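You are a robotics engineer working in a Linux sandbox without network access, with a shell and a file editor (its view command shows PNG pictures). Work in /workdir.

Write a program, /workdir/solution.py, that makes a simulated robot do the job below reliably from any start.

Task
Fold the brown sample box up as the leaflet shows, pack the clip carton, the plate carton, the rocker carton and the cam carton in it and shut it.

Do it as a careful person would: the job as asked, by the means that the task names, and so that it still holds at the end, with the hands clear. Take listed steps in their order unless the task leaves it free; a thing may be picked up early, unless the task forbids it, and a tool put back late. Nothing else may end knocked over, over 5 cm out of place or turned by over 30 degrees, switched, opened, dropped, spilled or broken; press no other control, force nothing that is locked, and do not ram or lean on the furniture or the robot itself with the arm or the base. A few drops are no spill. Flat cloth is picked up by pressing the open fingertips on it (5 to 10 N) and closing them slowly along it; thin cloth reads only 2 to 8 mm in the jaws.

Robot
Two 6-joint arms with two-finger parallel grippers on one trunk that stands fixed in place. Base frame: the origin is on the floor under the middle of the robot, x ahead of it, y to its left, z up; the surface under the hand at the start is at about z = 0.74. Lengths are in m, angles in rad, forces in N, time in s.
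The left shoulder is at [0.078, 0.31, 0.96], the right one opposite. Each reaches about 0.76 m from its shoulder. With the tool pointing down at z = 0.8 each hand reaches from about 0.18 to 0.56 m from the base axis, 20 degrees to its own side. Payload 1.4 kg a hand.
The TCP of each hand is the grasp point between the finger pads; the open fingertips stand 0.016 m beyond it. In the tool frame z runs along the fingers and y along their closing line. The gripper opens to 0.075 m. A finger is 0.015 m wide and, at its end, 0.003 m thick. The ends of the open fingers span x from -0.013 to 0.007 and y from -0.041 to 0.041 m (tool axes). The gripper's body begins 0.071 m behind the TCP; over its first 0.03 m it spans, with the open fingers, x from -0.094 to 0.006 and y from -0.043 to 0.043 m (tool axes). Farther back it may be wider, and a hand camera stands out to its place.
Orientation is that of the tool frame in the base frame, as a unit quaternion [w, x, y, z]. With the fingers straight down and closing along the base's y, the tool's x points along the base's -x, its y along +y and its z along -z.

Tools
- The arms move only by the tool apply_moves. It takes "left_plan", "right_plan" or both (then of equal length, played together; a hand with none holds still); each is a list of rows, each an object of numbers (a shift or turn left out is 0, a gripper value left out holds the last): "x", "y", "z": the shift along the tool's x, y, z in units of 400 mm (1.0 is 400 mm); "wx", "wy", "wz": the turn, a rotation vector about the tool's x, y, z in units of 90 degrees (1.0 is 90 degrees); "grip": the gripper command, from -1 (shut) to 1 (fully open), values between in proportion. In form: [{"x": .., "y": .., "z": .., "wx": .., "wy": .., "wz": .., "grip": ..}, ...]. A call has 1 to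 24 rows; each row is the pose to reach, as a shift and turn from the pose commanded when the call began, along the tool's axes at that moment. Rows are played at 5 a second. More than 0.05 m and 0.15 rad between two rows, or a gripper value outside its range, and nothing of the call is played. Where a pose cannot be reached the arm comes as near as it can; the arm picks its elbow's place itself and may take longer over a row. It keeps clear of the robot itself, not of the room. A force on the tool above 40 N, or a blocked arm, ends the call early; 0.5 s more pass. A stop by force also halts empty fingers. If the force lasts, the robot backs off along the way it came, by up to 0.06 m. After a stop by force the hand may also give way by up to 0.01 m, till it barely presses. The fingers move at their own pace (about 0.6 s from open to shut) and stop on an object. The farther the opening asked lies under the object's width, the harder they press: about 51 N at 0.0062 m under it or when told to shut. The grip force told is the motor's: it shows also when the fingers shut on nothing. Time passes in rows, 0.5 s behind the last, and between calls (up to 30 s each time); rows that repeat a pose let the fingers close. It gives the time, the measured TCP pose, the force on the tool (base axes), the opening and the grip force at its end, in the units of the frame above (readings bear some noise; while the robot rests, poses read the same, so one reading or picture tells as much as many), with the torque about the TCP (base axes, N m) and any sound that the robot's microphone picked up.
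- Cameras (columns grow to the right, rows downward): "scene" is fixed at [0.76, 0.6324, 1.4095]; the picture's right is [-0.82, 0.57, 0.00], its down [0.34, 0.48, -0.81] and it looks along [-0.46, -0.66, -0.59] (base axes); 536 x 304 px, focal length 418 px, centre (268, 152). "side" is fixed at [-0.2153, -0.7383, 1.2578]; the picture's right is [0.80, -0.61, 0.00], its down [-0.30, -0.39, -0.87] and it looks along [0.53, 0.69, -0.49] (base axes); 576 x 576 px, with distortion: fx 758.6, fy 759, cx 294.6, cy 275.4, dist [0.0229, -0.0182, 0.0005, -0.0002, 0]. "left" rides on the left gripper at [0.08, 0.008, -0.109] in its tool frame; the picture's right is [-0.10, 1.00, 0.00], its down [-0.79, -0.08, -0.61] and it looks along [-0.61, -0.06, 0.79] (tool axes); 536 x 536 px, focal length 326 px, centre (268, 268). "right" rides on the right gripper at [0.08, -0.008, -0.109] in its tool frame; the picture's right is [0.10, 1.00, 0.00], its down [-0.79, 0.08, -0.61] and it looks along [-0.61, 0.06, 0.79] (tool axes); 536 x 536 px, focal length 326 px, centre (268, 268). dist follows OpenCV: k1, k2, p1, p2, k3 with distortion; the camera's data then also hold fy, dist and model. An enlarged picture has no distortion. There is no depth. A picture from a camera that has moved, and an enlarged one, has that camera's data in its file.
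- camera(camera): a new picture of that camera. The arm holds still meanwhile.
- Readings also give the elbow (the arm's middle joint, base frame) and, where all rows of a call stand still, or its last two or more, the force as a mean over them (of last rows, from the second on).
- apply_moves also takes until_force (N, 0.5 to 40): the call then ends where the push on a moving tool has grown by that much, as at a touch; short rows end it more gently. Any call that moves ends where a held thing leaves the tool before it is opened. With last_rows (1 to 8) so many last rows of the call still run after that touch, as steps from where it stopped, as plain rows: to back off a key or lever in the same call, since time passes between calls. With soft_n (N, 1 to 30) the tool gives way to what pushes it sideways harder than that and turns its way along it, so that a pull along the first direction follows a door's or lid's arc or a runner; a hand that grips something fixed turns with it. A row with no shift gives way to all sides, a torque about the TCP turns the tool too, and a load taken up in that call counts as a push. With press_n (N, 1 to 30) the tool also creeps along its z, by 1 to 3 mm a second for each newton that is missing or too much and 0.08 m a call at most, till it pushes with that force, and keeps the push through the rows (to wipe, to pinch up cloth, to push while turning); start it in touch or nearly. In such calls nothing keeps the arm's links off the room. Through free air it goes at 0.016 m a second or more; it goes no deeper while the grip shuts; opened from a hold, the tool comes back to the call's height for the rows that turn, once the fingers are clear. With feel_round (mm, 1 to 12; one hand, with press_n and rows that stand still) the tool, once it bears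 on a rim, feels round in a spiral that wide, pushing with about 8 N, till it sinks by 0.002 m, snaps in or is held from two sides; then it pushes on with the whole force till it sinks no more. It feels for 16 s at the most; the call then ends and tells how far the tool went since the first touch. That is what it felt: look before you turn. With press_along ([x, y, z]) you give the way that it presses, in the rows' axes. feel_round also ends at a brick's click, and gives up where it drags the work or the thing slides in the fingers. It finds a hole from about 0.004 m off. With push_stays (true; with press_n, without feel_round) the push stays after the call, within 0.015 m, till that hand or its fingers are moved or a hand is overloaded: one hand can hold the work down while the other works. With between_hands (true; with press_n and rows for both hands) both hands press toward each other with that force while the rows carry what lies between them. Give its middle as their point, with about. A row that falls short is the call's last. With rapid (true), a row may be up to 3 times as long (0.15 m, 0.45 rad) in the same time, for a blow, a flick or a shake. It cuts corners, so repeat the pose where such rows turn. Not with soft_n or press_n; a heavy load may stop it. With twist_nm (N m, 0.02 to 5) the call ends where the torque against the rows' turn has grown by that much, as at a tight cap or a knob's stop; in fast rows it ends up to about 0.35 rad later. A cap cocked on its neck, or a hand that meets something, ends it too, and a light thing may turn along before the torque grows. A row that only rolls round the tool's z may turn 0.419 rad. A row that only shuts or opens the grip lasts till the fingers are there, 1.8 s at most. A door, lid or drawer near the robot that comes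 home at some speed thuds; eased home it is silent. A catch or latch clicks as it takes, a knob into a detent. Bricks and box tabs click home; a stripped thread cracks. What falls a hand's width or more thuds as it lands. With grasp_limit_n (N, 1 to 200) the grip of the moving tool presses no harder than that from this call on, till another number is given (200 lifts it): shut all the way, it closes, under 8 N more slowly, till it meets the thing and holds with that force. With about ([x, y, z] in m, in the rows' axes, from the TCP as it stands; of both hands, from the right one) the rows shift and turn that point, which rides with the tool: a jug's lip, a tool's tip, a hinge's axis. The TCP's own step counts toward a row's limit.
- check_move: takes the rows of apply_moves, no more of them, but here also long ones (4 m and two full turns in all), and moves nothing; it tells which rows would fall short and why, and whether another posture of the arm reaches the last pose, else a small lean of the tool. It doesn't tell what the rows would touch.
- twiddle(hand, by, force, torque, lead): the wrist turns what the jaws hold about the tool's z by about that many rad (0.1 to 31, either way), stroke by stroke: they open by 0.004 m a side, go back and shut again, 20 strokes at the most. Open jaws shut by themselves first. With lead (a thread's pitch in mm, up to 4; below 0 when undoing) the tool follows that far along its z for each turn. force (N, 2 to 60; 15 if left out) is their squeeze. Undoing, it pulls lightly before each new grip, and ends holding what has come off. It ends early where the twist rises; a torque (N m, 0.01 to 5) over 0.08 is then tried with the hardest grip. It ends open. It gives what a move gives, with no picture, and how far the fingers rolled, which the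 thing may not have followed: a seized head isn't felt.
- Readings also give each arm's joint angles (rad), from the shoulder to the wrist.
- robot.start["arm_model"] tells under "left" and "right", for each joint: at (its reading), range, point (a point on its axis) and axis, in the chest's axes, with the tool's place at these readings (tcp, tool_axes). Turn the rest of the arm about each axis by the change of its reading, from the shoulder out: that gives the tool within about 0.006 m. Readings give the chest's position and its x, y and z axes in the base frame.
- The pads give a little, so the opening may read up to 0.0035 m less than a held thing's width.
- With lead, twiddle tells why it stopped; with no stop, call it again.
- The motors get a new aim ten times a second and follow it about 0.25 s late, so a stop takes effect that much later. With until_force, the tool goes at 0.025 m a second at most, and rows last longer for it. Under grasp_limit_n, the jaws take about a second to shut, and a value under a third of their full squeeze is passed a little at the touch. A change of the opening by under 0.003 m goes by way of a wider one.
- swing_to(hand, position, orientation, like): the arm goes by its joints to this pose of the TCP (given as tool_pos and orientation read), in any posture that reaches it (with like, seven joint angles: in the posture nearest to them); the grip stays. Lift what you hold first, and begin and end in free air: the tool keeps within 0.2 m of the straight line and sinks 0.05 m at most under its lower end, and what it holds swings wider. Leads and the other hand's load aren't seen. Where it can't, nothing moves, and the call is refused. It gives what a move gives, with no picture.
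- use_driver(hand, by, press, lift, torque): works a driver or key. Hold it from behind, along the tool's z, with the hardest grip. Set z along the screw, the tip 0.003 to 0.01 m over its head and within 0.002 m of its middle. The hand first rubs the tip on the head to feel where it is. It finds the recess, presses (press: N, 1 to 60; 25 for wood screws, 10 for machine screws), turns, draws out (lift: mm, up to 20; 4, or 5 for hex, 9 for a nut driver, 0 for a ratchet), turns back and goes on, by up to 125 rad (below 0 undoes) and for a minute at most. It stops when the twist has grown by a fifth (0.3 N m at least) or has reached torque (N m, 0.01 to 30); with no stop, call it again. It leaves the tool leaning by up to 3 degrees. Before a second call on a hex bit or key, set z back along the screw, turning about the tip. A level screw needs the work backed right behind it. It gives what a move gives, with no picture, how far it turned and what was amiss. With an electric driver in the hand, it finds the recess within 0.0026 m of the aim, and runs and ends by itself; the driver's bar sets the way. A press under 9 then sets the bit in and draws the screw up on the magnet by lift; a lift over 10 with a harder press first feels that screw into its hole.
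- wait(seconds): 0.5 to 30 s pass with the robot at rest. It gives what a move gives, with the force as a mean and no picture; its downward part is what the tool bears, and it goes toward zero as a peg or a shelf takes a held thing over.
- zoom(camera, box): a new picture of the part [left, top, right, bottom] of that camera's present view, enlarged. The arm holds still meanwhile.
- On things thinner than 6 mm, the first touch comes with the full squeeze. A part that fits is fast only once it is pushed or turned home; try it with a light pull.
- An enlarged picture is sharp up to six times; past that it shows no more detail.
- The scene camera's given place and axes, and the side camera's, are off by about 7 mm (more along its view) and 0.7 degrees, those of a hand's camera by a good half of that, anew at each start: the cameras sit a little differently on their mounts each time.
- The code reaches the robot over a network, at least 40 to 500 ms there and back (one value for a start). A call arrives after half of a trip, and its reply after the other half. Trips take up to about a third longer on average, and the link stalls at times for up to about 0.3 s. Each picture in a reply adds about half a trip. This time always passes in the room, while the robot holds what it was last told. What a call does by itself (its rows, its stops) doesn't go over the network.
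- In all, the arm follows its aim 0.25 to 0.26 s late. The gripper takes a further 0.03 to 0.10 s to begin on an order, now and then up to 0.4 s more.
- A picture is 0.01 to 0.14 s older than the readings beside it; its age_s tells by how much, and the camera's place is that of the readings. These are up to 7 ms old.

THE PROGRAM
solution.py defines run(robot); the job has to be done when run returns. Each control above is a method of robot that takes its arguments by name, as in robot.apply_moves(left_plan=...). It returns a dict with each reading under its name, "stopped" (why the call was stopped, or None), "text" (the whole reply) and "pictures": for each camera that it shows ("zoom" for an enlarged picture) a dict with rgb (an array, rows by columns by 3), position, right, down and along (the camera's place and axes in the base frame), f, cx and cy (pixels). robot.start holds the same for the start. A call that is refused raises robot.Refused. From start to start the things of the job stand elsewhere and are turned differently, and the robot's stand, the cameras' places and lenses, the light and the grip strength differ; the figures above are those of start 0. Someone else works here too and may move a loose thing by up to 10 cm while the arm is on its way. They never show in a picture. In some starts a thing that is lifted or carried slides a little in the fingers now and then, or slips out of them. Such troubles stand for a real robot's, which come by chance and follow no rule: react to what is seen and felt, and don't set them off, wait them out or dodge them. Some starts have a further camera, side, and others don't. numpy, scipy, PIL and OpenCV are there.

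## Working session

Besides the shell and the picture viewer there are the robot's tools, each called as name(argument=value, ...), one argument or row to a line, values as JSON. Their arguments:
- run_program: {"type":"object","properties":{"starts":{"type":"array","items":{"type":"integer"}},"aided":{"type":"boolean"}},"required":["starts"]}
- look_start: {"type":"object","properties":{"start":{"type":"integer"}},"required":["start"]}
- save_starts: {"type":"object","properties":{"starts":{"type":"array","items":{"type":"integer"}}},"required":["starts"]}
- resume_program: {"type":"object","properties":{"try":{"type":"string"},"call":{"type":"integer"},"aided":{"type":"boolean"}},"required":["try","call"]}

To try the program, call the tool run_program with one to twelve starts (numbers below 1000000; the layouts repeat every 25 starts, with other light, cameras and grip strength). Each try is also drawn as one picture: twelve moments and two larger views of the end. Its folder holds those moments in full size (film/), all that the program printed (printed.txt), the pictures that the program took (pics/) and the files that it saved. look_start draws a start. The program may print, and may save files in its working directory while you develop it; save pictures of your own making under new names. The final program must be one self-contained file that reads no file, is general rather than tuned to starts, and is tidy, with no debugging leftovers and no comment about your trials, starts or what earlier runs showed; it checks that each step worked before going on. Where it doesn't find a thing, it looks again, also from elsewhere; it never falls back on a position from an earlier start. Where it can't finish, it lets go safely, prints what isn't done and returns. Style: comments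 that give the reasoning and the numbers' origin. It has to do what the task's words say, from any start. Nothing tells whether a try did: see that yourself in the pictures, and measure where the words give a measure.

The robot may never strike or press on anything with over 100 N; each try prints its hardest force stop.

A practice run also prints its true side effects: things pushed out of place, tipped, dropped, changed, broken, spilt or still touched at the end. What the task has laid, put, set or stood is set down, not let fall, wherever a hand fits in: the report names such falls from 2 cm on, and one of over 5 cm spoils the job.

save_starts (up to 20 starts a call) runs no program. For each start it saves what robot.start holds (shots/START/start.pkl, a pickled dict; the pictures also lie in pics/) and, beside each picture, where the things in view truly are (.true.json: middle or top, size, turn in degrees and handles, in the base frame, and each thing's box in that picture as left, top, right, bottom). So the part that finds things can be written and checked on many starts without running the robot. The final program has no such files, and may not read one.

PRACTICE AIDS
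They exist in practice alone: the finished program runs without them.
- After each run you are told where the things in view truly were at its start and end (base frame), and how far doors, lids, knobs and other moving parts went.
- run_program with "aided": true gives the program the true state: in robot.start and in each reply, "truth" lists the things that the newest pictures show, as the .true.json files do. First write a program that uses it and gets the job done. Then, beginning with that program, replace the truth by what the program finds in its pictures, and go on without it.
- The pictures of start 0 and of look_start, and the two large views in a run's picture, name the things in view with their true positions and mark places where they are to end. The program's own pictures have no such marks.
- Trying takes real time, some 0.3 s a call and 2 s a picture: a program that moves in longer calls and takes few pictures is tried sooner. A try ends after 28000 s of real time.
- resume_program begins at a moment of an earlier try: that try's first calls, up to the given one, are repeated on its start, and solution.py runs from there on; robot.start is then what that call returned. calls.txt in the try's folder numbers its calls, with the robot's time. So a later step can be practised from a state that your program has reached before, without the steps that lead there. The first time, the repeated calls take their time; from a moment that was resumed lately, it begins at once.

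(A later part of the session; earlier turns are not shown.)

```bash
cd /workdir && cat src/50_steps.py
```

```text
# ---------------------------------------------------------------- the folding steps

def stays(bent):
    """Where a crease comes to rest after it was bent so far: it gives back 24 degrees and a good quarter of the rest."""
    return max(0.0, 0.73 * (bent - 24))


def jaw_axes(out, sense, tilt, lean):
    """Tool axes for jaws that close across a crease. out leads from the inner finger to the outer one; tilt
    raises the outer finger; lean turns the hand about the closing line, toward its camera."""
    y, z = sense * (out * cos(tilt) + Z * sin(tilt)), out * sin(tilt) - Z * cos(tilt)
    return np.array([np.cross(y, z), y, z]).T @ rot(-Y * lean * DEG)


class Step:
    """A piece of work on the box: its folds before, those that change, the ways to do it and the help it needs."""

    moves = np.eye(4)[None]  # where the step takes its keys along to, in the box frame
    keeps_off = BEHIND_FINGERS  # the balls that must not meet the box
    final = True  # whether it is to take its panel all the way
    sprung = {}  # where the card springs back to if it doesn't catch

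    def __init__(self, name, folds, result, choice, helps=()):
        self.name, self.folds, self.result, self.choice, self.helps = name, dict(folds), result, choice, helps

    def ways(self, *styles):
        return Choice([self.way(*style)._replace(style=style) for style in itertools.product(*styles)])


class Pinch(Step):
    """Bend a panel at the blank's rim with one hand.

    The inner fingertip pins the blank behind the crease while the outer one presses on the panel's edge.
    Tilting the hand about the inner tip then lifts the edge by friction. From a panel that already stands
    high enough, shutting the jaws goes on to fold it over. A flat panel takes three pinches.
    """

    PRESS = 22  # N; with less the inner tip slides

    def __init__(self, folds, name):
        panel, angle, crease = PANELS[name], max(0, folds[name]), PANELS[name].crease
        if name == "inner wall":
            angle, crease = angle + folds["wall top"], PANELS["wall top"].crease
        self.out, self.length, self.angle = panel.out, panel.edge - crease, angle
        self.middle = panel.out * crease + (-205 * Y if "wing" in name else 0)
        self.rise = self.length * sin(angle)
        self.inset = min(31 if angle < 10 else 52, FULL_GAP - 5 - self.length * cos(angle))
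        self.tilt = 30 if angle > 10 or self.length > 40 else 27
        # From a lower start the edge meets the rubber pad too squarely to slide along it.
        self.folding = angle > 29 and name != "inner wall"
        self.bent = self.tilt + self.span(self.tilt)[0]
        self.final = name == "inner wall" or self.folding and (self.inset >= 42 or "flap" in name)
        if self.folding:
            # A short inset leaves the fingertip no lever. At 135 degrees a side's ears run into the blank.
            # The flap has to stay springy, since only its push on the inner wall keeps the lid shut.
            self.bent = 108 if "flap" in name else 125 if self.inset < 42 else 152 if "side" in name else 178
        ways = self.ways((1, -1), (0, 8, 16))
        result = {name: min(stays(135) if "side" in name else 90, stays(self.bent))}
        super().__init__(name, folds, {"wall top": 16} if name == "inner wall" else result, ways)

    def span(self, tilt):
        """The angle between panel and closing line, and the opening, while the edge sticks to the finger."""
        steep = math.asin(min(0.9, (self.rise + self.inset * sin(tilt)) / self.length)) / DEG
        steep = max(steep, self.angle)
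        return steep, self.length * cos(steep) + self.inset * cos(tilt)

    def way(self, sense, lean):
        def at(tilt, gap, press=0, grip=None, pull=0, share=0, height=CARD):
            tip = np.array([7 if lean else 0, -sense * gap / 2, TIP])
            return key(jaw_axes(self.out, sense, tilt, lean), tip, self.middle - self.inset * self.out + height * Z,
                       gap, grip, -press * Z - pull * self.out, tip + share * sense * gap * Y)

        # At a flat panel the outer tip goes down onto the table, a card's thickness lower, and bears some of the press.
        low, share = (-2.3, 0.12) if self.angle < 10 else (0, 0)
        first, last = self.span(0)[1], self.span(self.tilt)[1]
        phases = {
            "above": [at(low, FULL_GAP, height=70)],
            "near": [at(low, FULL_GAP, height=max(15, self.rise + 10))],
            "press": [at(low, FULL_GAP), at(low, FULL_GAP, 6, share=share), at(low, FULL_GAP, self.PRESS, share=share)],
            "grip": [at(low, gap, self.PRESS, share=share) for gap in np.arange(70, first, -5)]
            + [at(low, first, self.PRESS, first - 10, 3, share)] * 3,
            "lift": [at(tilt, self.span(tilt)[1], self.PRESS, self.span(tilt)[1] - 20, 5 - 5 * tilt / self.tilt)
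                     for tilt in np.linspace(low + 5, self.tilt, 6)],
        }
        if self.folding:
            # Once the panel lies flat on the outer finger, that finger's tip goes round the crease with it.
            def beyond(angle, pull):
                radius = self.inset * sin(self.tilt)
                ahead, up = self.inset + radius * cos(angle), radius * sin(angle)
                gap = math.hypot(ahead, up)
                return at(math.atan2(up, ahead) / DEG, gap, self.PRESS, gap - 2, pull, -0.3 * cos(angle))

            shutting = np.linspace(last - 15, self.inset * cos(self.tilt), 4)
            fold = [at(self.tilt, gap, self.PRESS, gap - 3, 5) for gap in shutting]
            fold += [beyond(angle, 6 * sin(angle)) for angle in np.linspace(90 + self.tilt, self.bent, 5)]
            phases["fold"] = fold + fold[-1:] * 7 + [at(self.tilt, gap, self.PRESS) for gap in (last - 10, last, last + 5)]
        phases["open"] = [at(self.tilt, FULL_GAP, self.PRESS / 2)]
        phases["leave"] = [at(self.tilt, FULL_GAP, height=15), at(10, FULL_GAP, height=75)]
        return Way(phases, lean * 4e-4)

    def run(self, hands):
        hands.go("near")
        hands.go("press", 5)
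        # A flat edge needs a hard squeeze to stick to the finger; later on that would only shift the blank.
        hands.go("grip", 40, grasp_limit_n=18 if self.angle < 10 else 9)
        hands.go("lift", 40)
        if self.folding:
            hands.go("fold", 40, grasp_limit_n=20)
        hands.go("open", 6)
        hands.go("leave")


@functools.lru_cache
def holds(ear):
    """Ways to grip an ear's side at its other end and to press it on the table."""
    away, across, ways = -PANELS[ear].out, PANELS[PANELS[ear].parent].out, []
    for sense, lean in itertools.product((1, -1), (-15, 0, 15, 28, 40)):
        R = rot(np.cross(Z, across) * Ear.SIDE_LEAN * DEG) @ facing(bearing(sense * away), lean, bearing(away))
        fingers = (finger_points(R, 3, 22) - (0, 0, TIP)) @ R.T
        place = (64 - (fingers @ away).max()) * away + (HALF_BASE + 2.5) * across + 25 * Z
        wide, shut = (key(R, (0, 0, TIP), place, *jaws) for jaws in ((40,), (3, 0, -8 * Z)))
        ways.append(Way({"above": [raised(wide, 60)], "down": [shut]}, abs(lean) * 1e-4))
    return Choice(ways)


class Ear(Step):
    """Sweep an ear round with the shut fingers. The other hand holds the side, which is limp and would only tip."""

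    SIDE_LEAN = 6  # degrees outward, which keeps the ear's lower edge off the blank
    HEIGHT = 18  # of the fingertips

    def __init__(self, folds, name):
        panel = PANELS[name]
        self.along, self.across = panel.out, PANELS[panel.parent].out
        self.corner = (HALF_BASE + 3) * self.across + panel.crease * self.along
        self.radius, self.first = panel.edge - panel.crease - 18, min(folds[name], 80) - 22
        # A back ear has to rest quite square, or the back wall jams under it; for that it is laid flat on its side.
        # A front ear that rests beyond square would be in the inner wall's way.
        self.last = 172 if "back" in name else 150
        ways = self.ways(range(0, 360, 45), [(0, 0), *itertools.product((20, 35), range(0, 360, 45))])
        result = {name: 92 if "back" in name else 85, panel.parent: folds[panel.parent]}
        super().__init__(name, folds, result, ways, [Help(holds(name), None, folds, BEHIND_FINGERS)])

    def ray(self, angle):
        return self.along * cos(angle) - self.across * sin(angle)

    def way(self, camera_side, leaning):
        R = facing(camera_side, *leaning)
        tip, points = lowest_corner(R, 4), finger_points(R, 4, WALL + 3 - self.HEIGHT)

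        def at(angle, push=0):
            ahead = self.ray(angle + 90)
            touch = foremost(points, ahead @ R)
            place = self.corner + self.radius * self.ray(angle) - CARD / 2 * ahead + (self.HEIGHT + (touch - tip) @ R[2]) * Z
            return key(R, touch, place, 4, force=push * ahead)

        sweep = [at(angle, 1.5) for angle in np.linspace(self.first + 22, self.last, 11)]
        # Fingers that pass close to the ear's crease catch on the side's end.
        clear = min(np.hypot(*(apply(k.T, points * MM) / MM - self.corner).T[:2]).min() for k in sweep[2:8])
        return Way({
            "above": [raised(at(self.first), 60)],
            "down": [at(self.first)],
            "sweep": sweep + [at(self.last, 2.5)] * 4,
            "leave": [at(140), at(115), raised(at(100), 60)],
        }, leaning[0] * 2e-4 + abs(heading(camera_side) @ self.across) * 0.003 + max(0, 22 - clear) * 1e-3)

    def run(self, hands):
        hands.go("down", 15)
        hands.go("sweep", 6)
        hands.go("leave", 15)


class Roll(Step):
    """Raise the front wall, roll the inner wall over the ears and press it home, while the other hand pins the base.

    The shut fingers get under the inner wall's lifted edge and take it up. Then the jaws open, the
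    inner tip pushing the inner wall down while the outer one backs the front wall, and shut on both.
    """

    REACH = 36  # mm from the inner wall's crease to the fingertip; with less, the wall top would bend instead
    sprung = {"front wall": 50, "wall top": 38, "inner wall": 68}

    def __init__(self, folds):
        self.wall, self.bent = folds["front wall"], folds["wall top"] + folds["inner wall"]
        ways = self.ways((1, -1), (5, 15, 28), (-35, -25), (48, 20, -35))
        result = {name: 90 for name in PANELS if "front" in name or "side" in name or name in self.sprung}
        # The fingertips' long side lies across the wall's top, so that they can't miss it.
        styles = itertools.product((-130, -110, -90, -70, -50, 50, 70, 90, 110, 130), range(-45, 46, 15), (-62, 62))
        seats = [pressing(facing(camera_side, lean, 0), (0, 0, TIP), (x, HALF_BASE - 2, WALL + 4), 8, abs(lean) * 2e-4)
                 for camera_side, lean, x in styles]
        helps = [Help(pins(((0, -30, CARD), (0, -15, CARD))), None, folds), Help(Choice(seats), ["held"], FLAT)]
        super().__init__("front wall", folds, result, ways, helps)

    def way(self, sense, lean, under, aside):
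        def at(ahead, height, tilt, gap=3, force=(0, 0), grip=None):
            return key(jaw_axes(Y, sense, tilt, lean), (7, -sense * gap / 2, TIP), (-sense * aside, HALF_BASE + ahead, height),
                       gap, grip, (0, *force))

        def beneath(wall, bent, reach):
            """Where the fingertip is when its back bears the inner wall; wall and wall top measure 52 mm."""
            ahead, height, _ = 52 * heading(wall) + reach * heading(wall + bent) + 3 * heading(wall + bent - 90)
            return ahead, max(height + CARD / 2, 4)

        def rising(wall, bent, reach, gap, push=2.5):
            """The inner wall gives by 18 degrees under the push; the fingertip trails, so it aims well inside the edge."""
            ahead, height = beneath(wall, max(bent, self.bent + min(18, wall - self.wall)), reach)
            return at(ahead, height, under, gap, push * unit((-height, ahead)))

        def rolled(angle, press, short=0):
            """The inner tip on the inner wall, which points so far below the level; the outer tip stays put."""
            ahead, height = -4 - self.REACH * cos(angle) - 4 * sin(angle), 54 - (self.REACH + 4) * sin(angle)
            gap = math.hypot(2 - ahead, height - 20)
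            return at(ahead, height, math.atan2(20 - height, max(2 - ahead, 25)) / DEG, gap, (1.5 * cos(angle), -press), gap - short)

        if self.wall < 30:
            start = beneath(self.wall - 12, self.bent, 32)
            down = at(max(beneath(self.wall, self.bent, WALL)[0] + 14, start[0]), start[1], under)
            # The jaws open wide early, so that the outer tip comes at the front wall from outside and not from above.
            raising = [at(*start, under)] + [rising(wall, 0, np.interp(wall, (30, 82), (24, 28)), np.interp(wall, (25, 65), (3, FULL_GAP)))
                                             for wall in np.linspace(self.wall, 82, 10)]
            over = [rising(87, 58, 30, FULL_GAP, 3), rising(87, 76, 33, 62, 3)]
        else:
            # After a roll that did not lock, the inner wall is too limp to lift by; the outer tip stands the wall up.
            down, raising = at(-20, 64, -35, FULL_GAP), [at(-45, 70, -35, FULL_GAP, (-2.5, 0)), at(-59, 77, -35, FULL_GAP, (-5, 0))]
            over = [at(-42, 70, -40, 57, (-5, 0))]
        return Way({
            "above": [raised(down, 65)],
            "down": [down],
            "raise": raising,
            "over": over + [at(-34, 58, under, 50, (0, -4))],
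            # A front wall that is pushed past square turns the ears under the inner wall, so the push leans outward.
            "tuck": [at(-38, 42, -30, 50, (1.2, -5))] * 2,
            "close": [rolled(30, 6), rolled(40, 7)],
            "push": [rolled(50, 8, 3), rolled(60, 8, 4), rolled(60, 8, 4)],
            "shut": [rolled(75, 8, 6), rolled(90, 8, 10), rolled(90, 8, 12), rolled(90, 8, 12)],
            "held": [at(-8.5, 22, 3, 10, (0, -4), 0)] * 2,
            "open": [at(-40, 22, 0, FULL_GAP)],
            "leave": [at(-40, 50, 0, FULL_GAP), at(-20, 100, 0, FULL_GAP)],
        }, abs(lean - 15) * 2e-4 + (under + 35) * 3e-4)

    def run(self, hands):
        hands.go("down")
        hands.go("raise", 10)
        hands.go("over", 8)
        hands.expect_at("over", 16)
        hands.go("tuck", 5)
        hands.go("close", 4, grasp_limit_n=10)
        for _ in range(3):
            hands.go("push", 4, grasp_limit_n=25)
            hands.go("shut", 4, grasp_limit_n=200)
            if hands.miss("shut")[2] < 12:
                break
        hands.expect_gap(6)
        hands.go("held", 4, grasp_limit_n=25)
        # The tabs drop into their slots under a push from above, but only while the jaws squeeze lightly.
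        for press in (14, 22, 30):
            if not hands.clicked:
                hands.press(1)
            for squeeze in (9, 5, 16, 7):
                if not hands.clicked:
                    hands.go("held", 4, grasp_limit_n=squeeze)
                    hands.bear_down(press)
        hands.dismiss("open", "leave")
        hands.go("open", 6)
        hands.go("leave")


def lid_point(back, lid, along, inward=0.0):
    """Where a point lies (y, z in mm) that is so far along the lid from its crease and so far off its inner face."""
    total = back + lid
    return np.array([-HALF_BASE - WALL * cos(back) - along * cos(total) + inward * sin(total),
                     CARD / 2 + WALL * sin(back) + along * sin(total) + inward * cos(total)])


class LiftLid(Step):
    """Lift the lid by a wing, held so lightly that it swivels between the pads, so that it stays off the table."""

    UP = 68

    def __init__(self, folds):
        self.back = folds["back wall"]
        ways = self.ways((1, -1), (90, -90), (18, 30))
        helps = [Help(pins(((-30, 15, CARD), (30, 15, CARD))), None, {**folds, "back wall": self.UP + 5})]
        super().__init__("back wall", folds, {"back wall": 20}, ways, helps)

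    def way(self, wing, camera_side, lean):
        def at(angle, gap, pull=0):
            R = facing(camera_side, lean * angle / self.UP, 90)
            return key(R, (0, 0, 8), (wing * 72.3, *lid_point(angle, 0, 95, 22)), gap, gap if gap > 3 else 0,
                       pull * (Z * cos(angle) + Y * sin(angle)))

        return Way({
            "above": [raised(at(self.back, 45), 60)],
            "down": [at(self.back, 45)],
            "grip": [at(self.back, 3)] * 3,
            "lift": [at(angle, 3, 2) for angle in np.linspace(self.back + 5, self.UP, 9)] + [at(self.UP, 3, 2)] * 10,
            "lower": [at(angle, 3) for angle in np.linspace(self.UP - 8, 25, 4)],
            "open": [at(25, 45)],
            "leave": [raised(at(25, 45), 55)],
        }, lean * 2e-4)

    def run(self, hands):
        hands.go("down")
        hands.go("grip", 6, grasp_limit_n=10)
        hands.go("lift")
        hands.go("lower")
        hands.go("open", 10)
        hands.go("leave")


class Shut(Step):
    """Stand the back wall up and lay the lid over, its wings inside the sides and its flap inside the inner wall.

    The flap stands out too far to go in by itself. So while the rear fingertip takes the lid down, the front one
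    pushes the flap back, and no farther than need be: only its spring against the inner wall keeps the lid shut.
    """

    sprung = {"back wall": 52, "lid": 54, "lid flap": 45}
    HALF_SHUT = {"back wall": 90, "lid": 54}
    REACH = 22  # mm from the flap's crease to the front fingertip; the rest of the flap goes in ahead of it

    def __init__(self, folds):
        self.back, self.lid, self.flap = folds["back wall"], folds["lid"], folds["lid flap"]
        self.along, self.push = 109, 3.0  # mm from the lid's crease to the rear fingertip, and N on the flap
        # The light box would slide and tip, so the other hand holds it down: first by a side's top edge, with
        # the fingertips' long side across it so that they can't miss it, and then by an end of the front wall.
        styles = itertools.product((-25, 0, 25), (0, 180), (25, 35, 45, 55), (-HALF_BASE, HALF_BASE), (35, 50))
        rim = [pressing(facing(turn + flip, lean, turn + 90), lowest_corner(facing(flip, lean, 90), 4), (x, y, WALL + 1.5), 13, y * 1e-4)
               for turn, flip, lean, x, y in styles]
        ends = []
        for end, camera_side, lean, aside in itertools.product((1, -1), range(0, 360, 20), (20, 35, 50), (0, 30, 60, 90)):
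            R = facing(camera_side, lean, 90 - end * aside)
            ends.append(pressing(R, lowest_corner(R, 4), (end * 68, HALF_BASE - 3.5, WALL + 3), 14, (1 - abs(R[1, 0])) * 0.01))
        helps = [Help(Choice(rim), ("above", "down", "raise", "wings"), {**folds, **self.HALF_SHUT}, BEHIND_FINGERS),
                 Help(Choice(ends), ("lower", "catch", "curl", "tuck", "enter"), {**folds, **self.HALF_SHUT}, BEHIND_FINGERS)]
        result = {"lid": 90, "back wall": 90, "lid flap": 85}
        super().__init__("lid", {**folds, **result}, result, self.ways((1, -1), (5, 20), (-35, 0, 35), (-40, -20)), helps)

    def way(self, sense, lean, x, under):
        def cage(back, lid, push, depth=25, off=2, gap=60):
            """The lid's end with its flap loosely between the jaws, its edge on the rear finger's pad."""
            total = back + lid
            R = jaw_axes(-Y, sense, np.clip(total - 105, under, 0), lean)
            return key(R, (0, sense * (gap / 2 - off), TIP - depth), (x, *lid_point(back, lid, LID)), gap,
                       force=push * (Y * sin(total) + Z * cos(total)))

        def on_top(lid, press, pull=0, tilt=0, gap=FULL_GAP, along=self.along):
            """The rear fingertip on the lid. Under a pull the back wall leans until the wings meet the ears."""
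            leaning = 6 * (pull > 0)
            return key(jaw_axes(-Y, sense, tilt, lean), (7, sense * gap / 2, TIP), (x, *lid_point(90 - leaning, lid + leaning, along, -2)),
                       gap, force=-press * Z - pull * Y)

        def roof(lid, flap, press=1.8, pull=0, along=self.along):
            """The front fingertip on the flap, too."""
            ahead = LID - along + self.REACH * cos(flap) + 2 * sin(flap)
            inward = 2 + self.REACH * sin(flap) - 2 * cos(flap)
            return on_top(lid, press, pull, math.atan2(inward, ahead) / DEG + lid - 90, math.hypot(ahead, inward), along)

        def behind(back, push, off=0):
            """The shut fingers on the lid, close to its crease."""
            return key(jaw_axes(-Y, sense, -45, lean), (7, 0, TIP), (x, *lid_point(back, self.lid, 12, -4 - off)), 4,
                       force=push * (Y * sin(back + 25) + Z * cos(back + 25)))

        # The wings only get past the back ears while the back wall is pushed quite upright.
        if self.lid < 25:
            above = raised(cage(self.back, self.lid, 0, -45, 15, FULL_GAP), 25)
            down = [cage(self.back, self.lid, 0, depth, 15, FULL_GAP) for depth in (-25, 25)]
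            raising = [cage(angle, self.lid, 1.3) for angle in np.linspace(self.back, 90, 9)]
            raising += [cage(90, 10, 1.8), cage(90, 18, 1.8, gap=66), on_top(24, 1, -1.8, along=114)]
            wings = [on_top(lid, 2.4 * sin(lid), -0.8 - 1.4 * cos(lid)) for lid in (30, 38, 46, 54, 60)]
        else:
            # A lid that has sprung open again is bent already. Pushed at its end, it would come down too early.
            above, down = raised(behind(self.back, 0, 35), 45), [behind(self.back, 0, 12)]
            raising = [behind(angle, push) for angle, push in np.linspace((self.back, 1), (90, 3.5), 6)]
            wings = [on_top(60, press, -0.9 * press, -40, gap, along) for press, gap, along in np.linspace((3.5, 4, 25), (2, FULL_GAP, 109), 6)]
        slid = self.along - 8  # the rear tip slides back as the flap gives
        return Way({
            "above": [above],
            "down": down,
            "raise": raising,
            "wings": wings,
            "lower": [on_top(66, 2, -0.5, -15)],
            "catch": [roof(66, flap) for flap in np.linspace(self.flap - 15, 72, 4)],
            "curl": [roof(66, 94, 3, self.push, slid)] * 3,
            "tuck": [roof(lid, 94, 3.3, self.push, slid) for lid in (70, 75, 80, 80, 80)],
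            "enter": [roof(81, 86, 3.5, 0.5, slid), on_top(83, 3.5, 0.1, 5, 56, slid), on_top(84, 3.5, 0.1, -8, 56, slid)],
            # The front tip lands on the wall's top, which keeps the lid from being pushed in too deep.
            "home": [on_top(90, 5, 0, -2, 56, slid)] * 5,
            "leave": [on_top(90, 0, 0, -2, 56, slid), raised(on_top(90, 0, along=70), 90), raised(on_top(90, 0, along=30), 160)],
        }, lean * 2e-4 + abs(x) * 1e-4 + (under + 40) * 3e-4)

    def run(self, hands):
        hands.expect_at("down", 12, helping=True)
        hands.go("down", 15)
        hands.go("raise", 15)
        hands.go("wings", 6, grasp_limit_n=15)
        hands.expect_at("wings", 14)
        self.along += hands.miss("wings") @ (0, sin(60), cos(60))
        hands.revise()
        hands.go("lower", 6)
        hands.mover.scene.folds.update(self.HALF_SHUT)
        hands.press(1)
        hands.expect_at("down", 12, helping=True)
        hands.go("catch", 6)
        self.insist(hands, "curl", lambda ahead, high: ahead > 5)
        self.insist(hands, "tuck", lambda ahead, high: ahead > -4 and high > 5)
        hands.go("enter", 6)
        hands.dismiss("home", "leave")
        hands.go("home", 6)
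        hands.go("leave")

    def insist(self, hands, phase, is_short):
        """Push ever harder on the flap for as long as the hand stops short."""
        for _ in range(5):
            hands.go(phase, 6)
            if not is_short(*hands.miss(phase)[1:]):
                break
            self.push += 1
            hands.revise()


# ---------------------------------------------------------------- moving things

class Carry(Step):
    """Take a carton from one pose to another, both in the box frame."""

    def __init__(self, folds, name, source, target):
        self.source, self.target = source, target
        super().__init__(name, folds, {}, self.ways((0, 90, 180, 270), (0, 180), (-15, 0, 15, 30, 45)))

    def way(self, turn, flip, lean):
        width = CARTON[0 if turn % 180 else 1]

        def at(carton, yaw, gap, grip=None, press=0):
            return key(carton[:3, :3] @ facing(yaw, lean), (0, 0, TIP - 6), carton[:3, 3] / MM + 11 * Z, gap, grip, -press * Z)

        take, put = at(self.source, turn, width, 0), at(self.target, turn + flip, width, 0)
        wide, loose = at(self.source, turn, width + 20), at(self.target, turn + flip, width + 7)
        return Way({
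            "above": [raised(wide, 70)],
            "down": [wide],
            "grip": [take] * 3,
            "lift": [raised(take, 75)],
            "over": [raised(put, 75)],
            "lower": [raised(put, 8), at(self.target, turn + flip, width, 0, 2)],
            "open": [loose],
            "leave": [raised(loose, 70)],
        }, abs(lean) * 2e-4 + (0.015 if turn % 180 else 0))

    def run(self, hands):
        hands.go("down", 15)
        hands.expect_at("down", 11)
        hands.go("grip", 6, grasp_limit_n=25)
        hands.go("lift", 15)
        hands.expect_gap(CARTON[1] - 5)
        try:
            hands.swing("over")
            hands.expect_gap(CARTON[1] - 5)
            if self.target[2, 3] > CARD / 2 * MM:
                hands.eyes.confirm(hands.side, "box")
            hands.go("lower", 8)
            hands.expect_at("lower", 12)
        except Setback:
            if hands.rig.arms[hands.side].gap > 15:
                hands.go("over", 15)
                hands.swing("lift")
                hands.go("grip", 8)
            raise
        hands.go("open")
        hands.go("leave", 15)


class Drag(Step):
    """Draw a carton that is too far off to be gripped over the table, with the hand stretched out on its side."""

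    keeps_off = ALL_BALLS

    def __init__(self, folds, name, source, target, box):
        self.source, self.target, self.box = source, target, box
        self.moves = np.array([np.eye(4), target @ inv(source)])
        super().__init__(name, folds, {}, self.ways(SIDES, (-12, 0, 12), (-105, -85, -65, 65, 85, 105), (35, 48, 55, 60, 64)))

    def way(self, side, aside, camera_side, lean):
        home = bearing(apply(inv(self.box), ARM_BASE[side]) - self.source[:3, 3])
        R = facing(home + aside + camera_side, lean, home + aside)
        # Pressed much farther ahead of its middle, the carton would tip up.
        return pressing(R, lowest_corner(R, 4), self.source[:3, 3] / MM + CARTON[2] * Z + 5 * heading(home), 4, lean * 1e-4, Z)

    def run(self, hands):
        hands.drag()


class Slide(Step):
    """Slide the blank over the table under a fingertip of each hand: the pads grip card twice as well as the table does."""

    keeps_off = ALL_BALLS

    def __init__(self, folds, move):
        self.moves = np.array([np.eye(4), move])
        # The arms trail by some millimetres, so only fingertips that are far apart can turn the blank.
        front, rear = ((145, 100), (-150, -95, -215, -40)) if folds["front wall"] + folds["wall top"] < 8 else ((20, -25), (-150, -215))
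        front, rear = (pins(tuple((0, y, CARD) for y in ys), 9) for ys in (front, rear))
        super().__init__("box", folds, {}, front, [Help(rear, None, folds)])

    def run(self, hands):
        hands.drag()


class Shift(Step):
    """Slide the box over the table, held by a side that stands. A squeeze on the front wall would lift its tabs out."""

    STANDING = 58

    def __init__(self, folds, move):
        self.moves, self.folds = np.array([np.eye(4), move]), folds
        sides = [name for name in ("left side", "right side") if folds[name] > self.STANDING]
        super().__init__("box", folds, {}, self.ways(sides, (-25, 0, 25), (1, -1), (0, 15, 30)))

    def way(self, side, along, sense, lean):
        out, angle = PANELS[side].out, self.folds[side]
        place = (HALF_BASE + 25 * cos(angle)) * out + along * Y + (CARD / 2 + 25 * sin(angle)) * Z
        wide, shut = (key(jaw_axes(out, sense, angle - 90, lean), (0, 0, TIP), place, *gap) for gap in ((32,), (3, 0)))
        return Way({"above": [raised(wide, 60)], "down": [wide], "grip": [shut] * 3, "leave": [wide] * 3 + [raised(wide, 60)]},
                   lean * 2e-4)

    def run(self, hands):
        hands.go("down", 15)
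        hands.go("grip", 6, grasp_limit_n=25)
        hands.take_along({hands.side: hands.plan.way.phases["grip"][0]})
        hands.go("leave", 10)


def next_fold(folds, slack):
    """The leaflet's next step for a box that is folded so far; None once it is shut.

    slack tells for each panel how many degrees it may stay short, since it has not got further in earlier tries.
    """
    def short(wanted):
        return next((name for name, angle in wanted.items() if folds[name] < angle - slack[name]), None)

    if folds["back wall"] < 12:
        if max(folds[name] for name in PANELS if "ear" in name) < 25 and (name := short({"right side": 77, "left side": 77})):
            return Pinch(folds, name)
        if name := short({"left back ear": 85, "right back ear": 85}):
            return Ear(folds, name)
    if folds["front wall"] < 15:
        if name := short({"left front ear": 74, "right front ear": 74}):
            return Ear(folds, name)
        if folds["front wall"] + folds["wall top"] + folds["inner wall"] < 15 - slack["inner wall"] / 1.5:
            return Pinch(folds, "inner wall")
    if not is_locked(folds):
        return Roll(folds)
    if folds["back wall"] < 12:
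        name = short({"right lid wing": 83, "left lid wing": 83, "lid flap": 48})
        return Pinch(folds, name) if name else LiftLid(folds)
    return None if is_shut(folds) else Shut(folds)


def agenda(folds, slack):
    """All the steps that are left, if each goes as planned."""
    step = next_fold(folds, slack)
    return [step] + agenda({**folds, **step.result}, slack) if step else []
```

```bash
cd /workdir && cat src/70_job.py
```

```text
# ---------------------------------------------------------------- doing a step

class Mover:
    """Takes the arms through free air."""

    def __init__(self, robot):
        self.rig, self.scene = Rig(robot), Scene()
        self.arms = self.rig.arms
        self.planner = Planner(self.arms, self.scene)

    def swing(self, side, goal):
        route = self.planner.route(side, goal)
        if route is None:
            raise Setback(f"no clear way for the {side} arm")
        for q in route:
            self.rig.swing(side, q)

    def make_room(self, side, needed):
        """Take an arm aside if it is near these balls of the other one."""
        if between(self.arms[side].balls[None], needed)[0] < 0.04:
            rests = self.planner.rests(side)
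            room = np.minimum(between(balls(side, rests, FULL_GAP), needed) - 0.03,
                              self.planner.free_room(side, rests, FULL_GAP))
            self.swing(side, rests[np.minimum(room, 0.03).argmax()])

    def sweep_of(self, side, frames, keys):
        """The balls of an arm on its way to these keys and at them."""
        q = joints_for(side, np.array([self.arms[side].pose] + [frame @ k.T for frame in frames for k in keys]))
        return balls(side, np.vstack([np.linspace(q[0], q[1], 5)[1:], q[2:]]), FULL_GAP)

    def approach(self, side, frame, first):
        if first.grip < self.arms[side].grip:
            self.rig.set_grip(side, first.grip)
        self.swing(side, self.arms[side].aim(frame, first))
        self.rig.set_grip(side, first.grip)

    def let_go(self):
        """After a stop: take the force off, open the jaws and lift the hands clear of the work."""
        def gently(arm, T, gap):
            with contextlib.suppress(Setback):
                self.rig.play({arm.side: [(T, gap)]}, 12)

        low = [arm for arm in self.arms.values() if arm.pose[2, 3] < TABLE + 0.1]
        for arm in low:
            gently(arm, arm.reading, arm.grip)
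        for arm in sorted(low, key=lambda arm: -arm.gap):
            gap = FULL_GAP if arm.gap > 6 else 12
            gently(arm, arm.command, gap)
            for _ in range(3):
                if arm.pose[2, 3] < TABLE + 0.08:
                    gently(arm, pose(p=Z * (TABLE + 0.11 - arm.pose[2, 3])) @ arm.command, gap)


class Hands:
    """Both hands at work on one step."""

    FRICTION = 0.45  # of card on this table

    def __init__(self, mover, eyes, step, plan):
        self.mover, self.rig, self.eyes, self.step, self.plan = mover, mover.rig, eyes, step, plan
        self.frame, self.side, self.helper, self.pressing = mover.scene.box, plan.side, OTHER[plan.side], {}
        self.earlier_clicks, self.begun = self.rig.clicks, False

    @property
    def clicked(self):
        return self.rig.clicks > self.earlier_clicks

    def perform(self):
        """Do the step. False if a close look has shown that it must be planned anew."""
        side, way = (self.helper, self.plan.helps[0]) if self.plan.helps else (self.side, self.plan.way)
        self.mover.make_room(OTHER[side], self.mover.sweep_of(side, self.frame @ self.step.moves, [k for _, k in outline_of(way)]))
        self.arrive(side, way)
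        if not self.eyes.confirm(side, self.step.name):
            return False
        if self.plan.helps:
            self.put_down(side, way)
            self.arrive(self.side, self.plan.way)
        self.begun = True
        self.step.run(self)
        if self.pressing:
            self.mover.make_room(self.side, self.sweep(self.helper, self.pressing[self.helper], "above"))
            self.let_up()
        return True

    def sweep(self, side, way, *phases):
        return self.mover.sweep_of(side, [self.frame], [k for phase, k in outline_of(way) if phase in phases or not phases])

    def arrive(self, side, way):
        self.mover.approach(side, self.frame, way.phases["above"][0])

    def go(self, phase, pace=25, **options):
        self.rig.go(self.frame, {self.side: self.plan.way.phases[phase]}, pace, **options)

    def revise(self):
        """Make the keys anew, after the step has changed its numbers."""
        self.plan = self.plan._replace(way=self.step.way(*self.plan.way.style)._replace(style=self.plan.way.style))

    def swing(self, phase):
        self.mover.swing(self.side, self.rig.arms[self.side].aim(self.frame, self.plan.way.phases[phase][-1]))

    def expect_gap(self, least):
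        if self.rig.arms[self.side].gap < least:
            raise Setback(f"the {self.step.name} is not in the jaws")

    def miss(self, phase, helping=False):
        """By how much (mm) the working hand, or the helping one, misses the last key of a phase."""
        side, way = (self.helper, self.pressing[self.helper]) if helping else (self.side, self.plan.way)
        k = way.phases[phase][-1]
        return (apply(inv(self.frame) @ self.rig.arms[side].pose, k.at) - apply(k.T, k.at)) / MM

    def expect_at(self, phase, within, helping=False):
        if np.linalg.norm(self.miss(phase, helping)) > within:
            raise Setback(f"the fingers did not get to their place ({phase})")

    def put_down(self, side, way):
        self.pressing[side], (above,), (down,) = way, *way.phases.values()
        if down.grip < above.grip:
            self.rig.go(self.frame, {side: [above._replace(T=down.T)]}, 15)
            self.rig.go(self.frame, {side: [raised(down, 0)] * 3}, 6, grasp_limit_n=30)
        else:
            self.rig.go(self.frame, {side: [raised(down, 10)]})
        self.rig.go(self.frame, {side: [raised(down, 0), down._replace(force=down.force / 4), down]}, 6)

    def press(self, which):
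        """The helping hand takes up one of its parts."""
        self.let_up()
        self.arrive(self.helper, self.plan.helps[which])
        self.put_down(self.helper, self.plan.helps[which])

    def bear_down(self, force):
        self.rig.go(self.frame, {self.helper: [self.pressing[self.helper].phases["down"][0]._replace(force=-force * Z)]}, 6)

    def let_up(self):
        keys = {side: [raised(down, 0), *[above._replace(T=down.T)] * 4, above]
                for side, way in self.pressing.items() for (above,), (down,) in [way.phases.values()]}
        self.pressing = {}
        if keys:
            self.rig.go(self.frame, keys, 15)

    def dismiss(self, *phases):
        """The helping hand lets go and gets out of the way of these phases."""
        self.let_up()
        self.mover.make_room(self.helper, self.sweep(self.side, self.plan.way, *phases))

    def drag(self):
        self.put_down(self.side, self.plan.way)
        self.take_along({side: way.phases["down"][0] for side, way in self.pressing.items()})
        self.let_up()

    def take_along(self, downs):
        """Keep to these keys while their frame makes the step's move.

        The soft arms trail by centimetres, so they are led by the friction to expect and then by what is still missing.
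        """
        def reached(side):
            return apply(inv(self.frame) @ self.rig.arms[side].pose, downs[side].at)

        def along(side, part):
            k = downs[side]
            pull = -self.FRICTION * k.force[2] * unit(goals[side] - starts[side])
            return k._replace(T=pose(p=leads[side]) @ blend(np.eye(4), move, part) @ k.T, force=k.force + pull)

        move, starts = self.step.moves[-1], {side: reached(side) for side in downs}
        goals, leads = {side: apply(move, start) for side, start in starts.items()}, dict.fromkeys(downs, np.zeros(3))
        for parts in (np.linspace(0, 1, 5), [1], [1], [1]):
            self.rig.go(self.frame, {side: [along(side, part) for part in parts] for side in downs}, 8)
            missing = {side: (goals[side] - reached(side)) * (1, 1, 0) for side in downs}
            if not 0.003 < max(map(np.linalg.norm, missing.values())) < 0.05:
                break
            leads = {side: leads[side] + missing[side] for side in downs}
        self.frame = self.frame @ pose(p=-np.mean(list(missing.values()), 0)) @ move
        self.rig.go(self.frame, {side: [k] for side, k in downs.items()}, 10)


# ---------------------------------------------------------------- where to put things

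def effort(box, place):
    """How far it is from one place of the box to another, with a turn counted as the way of the blank's ends."""
    return np.dot(apart(box, place), (1, 0.2))


class Layout:
    """Finds places on the table for the box and the cartons."""

    BOX_PLACES = np.array([on_table(*place) for place in itertools.product(
        np.arange(0.26, 0.61, 0.02), np.arange(-0.3, 0.25, 0.03), range(-70, 31, 10))])[::2]
    CARTON_SPOTS = np.array([(x, y, TABLE) for x in np.arange(0.24, 0.68, 0.015) for y in np.arange(-0.5, 0.5, 0.015)])

    def __init__(self, planner):
        self.planner, self.scene = planner, planner.scene

    def is_free(self, boxes):
        """Whether the box would lie on the table and clear of all that is to stay as it is."""
        def placed(points):
            return points @ np.swapaxes(boxes[:, :3, :3], 1, 2) + boxes[:, None, :3, 3]

        ground, rim = self.scene.ground, placed(rim_points(np.eye(4), self.scene.folds)[::4])
        clear = np.minimum(ground.distance(rim), block_distance(rim, *BEAM)).min(1) > 0.008
        return clear & (ground.on_table(placed(np.outer((0.06, 0, -0.13), Y))) > (0.03, 0.05, 0.02)).all(1)

    def place_for(self, steps):
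        """A place for the box at which the first of these steps can be done, and as many as may be after it."""
        def merit(place, room_of):
            total, ease = 0, 1
            for step in steps:
                ease = min(ease, np.interp(room_of(step, place), (0, ROOM_NEEDED, 2 * ROOM_NEEDED, ROOM_WANTED), (0, 0.08, 0.8, 1)))
                total += ease
                if ease < 0.1:
                    break
            return total / (1 + effort(self.scene.box, place))

        def alone(step, place):
            rated = [self.planner.rate(step.choice, side, step, place, step.folds, step.keeps_off) for side in SIDES]
            return max([-1, *rated[0].room, *rated[1].room])

        # Planning the helping hand is slow, so it is left for the places that the working hand likes.
        steps = steps[:1] + list({step.name: step for step in steps[1:]}.values())
        places = self.BOX_PLACES[self.is_free(self.BOX_PLACES)]
        hopes, merits = np.array([merit(place, alone) for place in places]), np.zeros(len(places))
        for i in np.argsort(-hopes):
            if hopes[i] <= 1.1 * merits.max() or np.count_nonzero(merits > 0.7) > 20:
                break
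            merits[i] = merit(places[i], lambda step, place: self.planner.plan(step, place).room)
        if not merits.any():
            raise Setback(f"the {steps[0].name} is out of reach wherever the box lies")
        return places[merits.argmax()]

    def slides_toward(self, goal):
        """Slides with their plans that take the box to a goal, or only a part of the way; those with room first."""
        scene, tight = self.scene, []
        kinds = [Shift] * bool(max(scene.folds["left side"], scene.folds["right side"]) > Shift.STANDING)
        for kind, part in itertools.product(kinds + [Slide] * (not is_locked(scene.folds)), (1, 0.7, 0.5, 0.35, 0.2)):
            step = kind(scene.folds, blend(np.eye(4), inv(scene.box) @ goal, part))
            plan = self.planner.plan(step, scene.box)
            if plan.room > ROOM_NEEDED:
                yield step, plan
            elif plan.room > 0:
                tight.append((step, plan))
        yield from tight

    def zone(self, step, plan, box):
        """Centres and radii of balls that fill the space which a step takes up just above the table."""
        parts = [(plan.side, plan.way)] + [(OTHER[plan.side], way) for way in plan.helps]
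        keys = [(side, stacked([k for _, k in outline_of(way)])) for side, way in parts]
        centres = np.vstack([balls(side, joints_for(side, box @ move @ k.T), k.gap) for side, k in keys for move in step.moves])
        centres, radii = centres.reshape(-1, 3), np.tile(RADII, len(centres))
        if step.name == "box":
            rim = np.vstack([rim_points(box @ blend(*step.moves, part), step.folds)[::3] for part in np.linspace(0.25, 1, 4)])
            centres, radii = np.vstack([centres, rim]), np.r_[radii, np.full(len(rim), 0.008)]
        low = centres[:, 2] - radii < TABLE + 0.03
        return centres[low], radii[low]

    def moves_of(self, name, merit_of):
        """Steps with their plans that take a carton to free spots on the table, the best spots first."""
        scene, spots = self.scene, self.CARTON_SPOTS
        source, others = scene.cartons[name], [(9, 9, 9)] + [T[:3, 3] for other, T in scene.cartons.items() if other != name]
        to_box = distance_to(footprint(folded(scene.box, scene.folds)))

        def room(points):
            return np.minimum.reduce([scene.ground.on_table(points), scene.ground.clearance(points),
                                      sample(to_box, cells_of(points)), cdist(points, others).min(1) - 0.035])

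        def reach(points):
            return np.min([np.linalg.norm((points - base)[..., :2], axis=-1) for base in ARM_BASE.values()], 0)

        spots = spots[room(spots) > 0.045]
        awkward = np.maximum(abs(reach(spots) - 0.35) - 0.1, 0) + 0.1 * np.linalg.norm(spots - source[:3, 3], axis=1)
        merits = merit_of(spots) + np.minimum(room(spots), 0.07) - awkward
        spots = [spots[i] for i in np.argsort(-merits) if np.isfinite(merits[i])]
        spots = spots[:30:3] + spots[30::1 + len(spots) // 30]
        carries = (Carry(scene.folds, name, inv(scene.box) @ source, inv(scene.box) @ on_table(*spot[:2], yaw))
                   for spot in spots for yaw in (0, -45, 45))
        drags = (Drag(scene.folds, name, inv(scene.box) @ source, inv(scene.box) @ pose(source[:3, :3], spot), scene.box)
                 for spot in sorted(spots, key=lambda spot: np.linalg.norm(spot - source[:3, 3]) + 3 * max(reach(spot), 0.48))
                 if reach(spot) < reach(source[:3, 3]) - 0.03 and room(np.linspace(source[:3, 3], spot, 12)[3:]).min() > 0.025)
        here = inv(scene.box) @ source
        can_grip = self.planner.plan(Carry(scene.folds, name, here, here), scene.box).room > ROOM_NEEDED
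        for step in itertools.chain(carries if can_grip else (), drags):
            plan = self.planner.plan(step, scene.box)
            if plan.room > ROOM_NEEDED:
                yield step, plan

    def cleared(self, step, plan):
        """A step with its plan, or first a move for a carton that is in its way; None if there is no room for that."""
        def merit_of(spots):
            room = (cdist(spots[:, :2], centres[:, :2]) - radii).min(1)
            return np.where(room > 0.04, np.minimum(room, 0.12), -np.inf)

        centres, radii = self.zone(step, plan, self.scene.box)
        blocking = [name for name, carton in self.scene.cartons.items()
                    if name not in self.scene.packed and carton_distance(centres, radii, carton).min(initial=1) < 0.003]
        return next((move for name in blocking for move in self.moves_of(name, merit_of)), None) if blocking else (step, plan)

    def packing(self):
        """The next move toward having all the cartons in the box."""
        scene, packed = self.scene, self.scene.packed
        slots = [pose(p=np.array((*slot, CARD)) * MM) for slot in SLOTS]
        slots.sort(key=lambda slot: min([1] + [apart(slot, carton)[0] for carton in packed.values()]))
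        slots = slots[len(packed):]

        def stowing(name, source, box=scene.box):
            steps = [Carry(scene.folds, name, inv(box) @ source, slot) for slot in slots]
            return min(((step, self.planner.plan(step, box)) for step in steps), key=lambda move: move[1].cost)

        def nearness(spots):
            return -np.linalg.norm(spots - scene.box[:3, 3], axis=-1) / 2

        loose = sorted(scene.cartons.keys() - packed.keys(), key=lambda name: -nearness(scene.cartons[name][:3, 3]))
        if not loose:
            raise Setback("not found: " + ", ".join(scene.missing))
        for least in (ROOM_NEEDED, 0):
            for name in loose:
                step, plan = stowing(name, scene.cartons[name])
                if plan.room > least:
                    return step, plan
            for name in loose:
                for step, plan in itertools.islice(self.moves_of(name, nearness), 25):
                    if isinstance(step, Drag) or stowing(name, scene.box @ step.target)[1].room > 2 * ROOM_NEEDED:
                        return step, plan
        for place in sorted(self.BOX_PLACES[self.is_free(self.BOX_PLACES)], key=lambda place: effort(scene.box, place))[10::8]:
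            if stowing(loose[0], scene.cartons[loose[0]], place)[1].room > 2 * ROOM_NEEDED:
                for move in filter(None, itertools.starmap(self.cleared, self.slides_toward(place))):
                    return move
        raise Setback("out of reach: " + ", ".join(loose))


# ---------------------------------------------------------------- the job

class Job:
    MOST_STEPS, MOST_SETBACKS = 130, 6  # about 55 steps are usual

    def __init__(self, robot):
        self.mover = Mover(robot)
        self.scene, self.planner = self.mover.scene, self.mover.planner
        self.eyes, self.layout = Eyes(self.mover), Layout(self.planner)
        self.place, self.slack, self.tried, self.has_bearings = None, dict(FLAT), [], False

    def plan(self, step):
        """A step that has to be repeated is done in another way than before, if a good one is left."""
        for name, index in self.tried:
            step.choice.dislike[index if name == step.name else []] += 0.006
        return self.planner.plan(step, self.scene.box)

    def options(self, steps):
        """Ways to get on with the first of these steps: on the spot, or after sliding the box."""
        here = self.plan(steps[0])
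        if here.room > ROOM_NEEDED:
            yield steps[0], here
        if self.place is None or self.planner.plan(steps[0], self.place).room < ROOM_NEEDED:
            self.place = self.layout.place_for(steps)
        if effort(self.scene.box, self.place) > 0.01 or here.room < 0:
            yield from self.layout.slides_toward(self.place)
        if here.room > 0:
            yield steps[0], here

    def choose(self, steps):
        if isinstance(steps[0], Shut) and len(self.scene.packed) < len(CARTON_COLOURS):
            for name in self.scene.missing:
                self.eyes.search_for(name)
            return self.layout.packing()
        for step, plan in self.options(steps):
            if move := self.layout.cleared(step, plan):
                return move
        raise Setback(f"there is no room to work on the {steps[0].name}")

    def attempt(self, step, plan):
        """Do a step, and see what has come of it."""
        scene, hands, done = self.scene, Hands(self.mover, self.eyes, step, plan), False
        try:
            if not hands.perform():
                return
            done = True
        except Setback as setback:
            print(f"Setback at the {step.name}: {setback}")
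            self.mover.let_go()
        guesses = []
        if step.name in scene.cartons:
            places = [scene.cartons[step.name], scene.box @ step.target]
            scene.cartons[step.name] = places[done]
            self.eyes.look_at_carton(step.name, places[not done], blend(*places, 0.5))
        elif hands.begun:
            guesses.append(numbers_of(scene.box, scene.folds))
            scene.folds.update(step.result)
            scene.move_box(scene.box @ step.moves[-1])
            if step.sprung:
                # Until a look tells better, the arms keep clear of where the card would have sprung to.
                guesses.append(numbers_of(scene.box, scene.folds))
                scene.folds.update(step.sprung)
        if step.name in PANELS and not self.eyes.alarmed:
            self.slack[step.name] = min(self.slack[step.name] + 1.5 * step.final, 9)
            if not (done and isinstance(step, Pinch)):
                self.tried += [(step.name, i) for i, way in enumerate(step.choice.ways) if way is plan.way]
        if step.name not in CARTON_COLOURS or not done:
            self.eyes.look_at_box(guesses, list(step.result) if hands.begun else [])

    def work(self):
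        if self.has_bearings:
            self.eyes.look_at_box([], loose(self.scene.folds))
        else:
            self.eyes.get_bearings()
            self.has_bearings = True
        for _ in range(self.MOST_STEPS):
            if steps := agenda(self.scene.folds, self.slack):
                self.attempt(*self.choose(steps))

    def finish(self):
        """Take the hands away, and tell what is left undone."""
        self.mover.let_go()
        for side in SIDES:
            with contextlib.suppress(Setback):
                self.mover.swing(side, self.planner.rests(side)[4])
        left = [f"the {name} is not packed" for name in CARTON_COLOURS if name not in self.scene.packed]
        left += dict.fromkeys(f"the {step.name} is not folded home" for step in agenda(self.scene.folds, self.slack))
        print("Not done: " + "; ".join(left) if left else "The box is folded, packed and shut.")


def run(robot):
    job = Job(robot)
    try:
        for _ in range(Job.MOST_SETBACKS):
            try:
                job.work()
                break
            except Setback as setback:
                print(f"Setback: {setback}")
                job.mover.let_go()
    finally:
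        job.finish()
```

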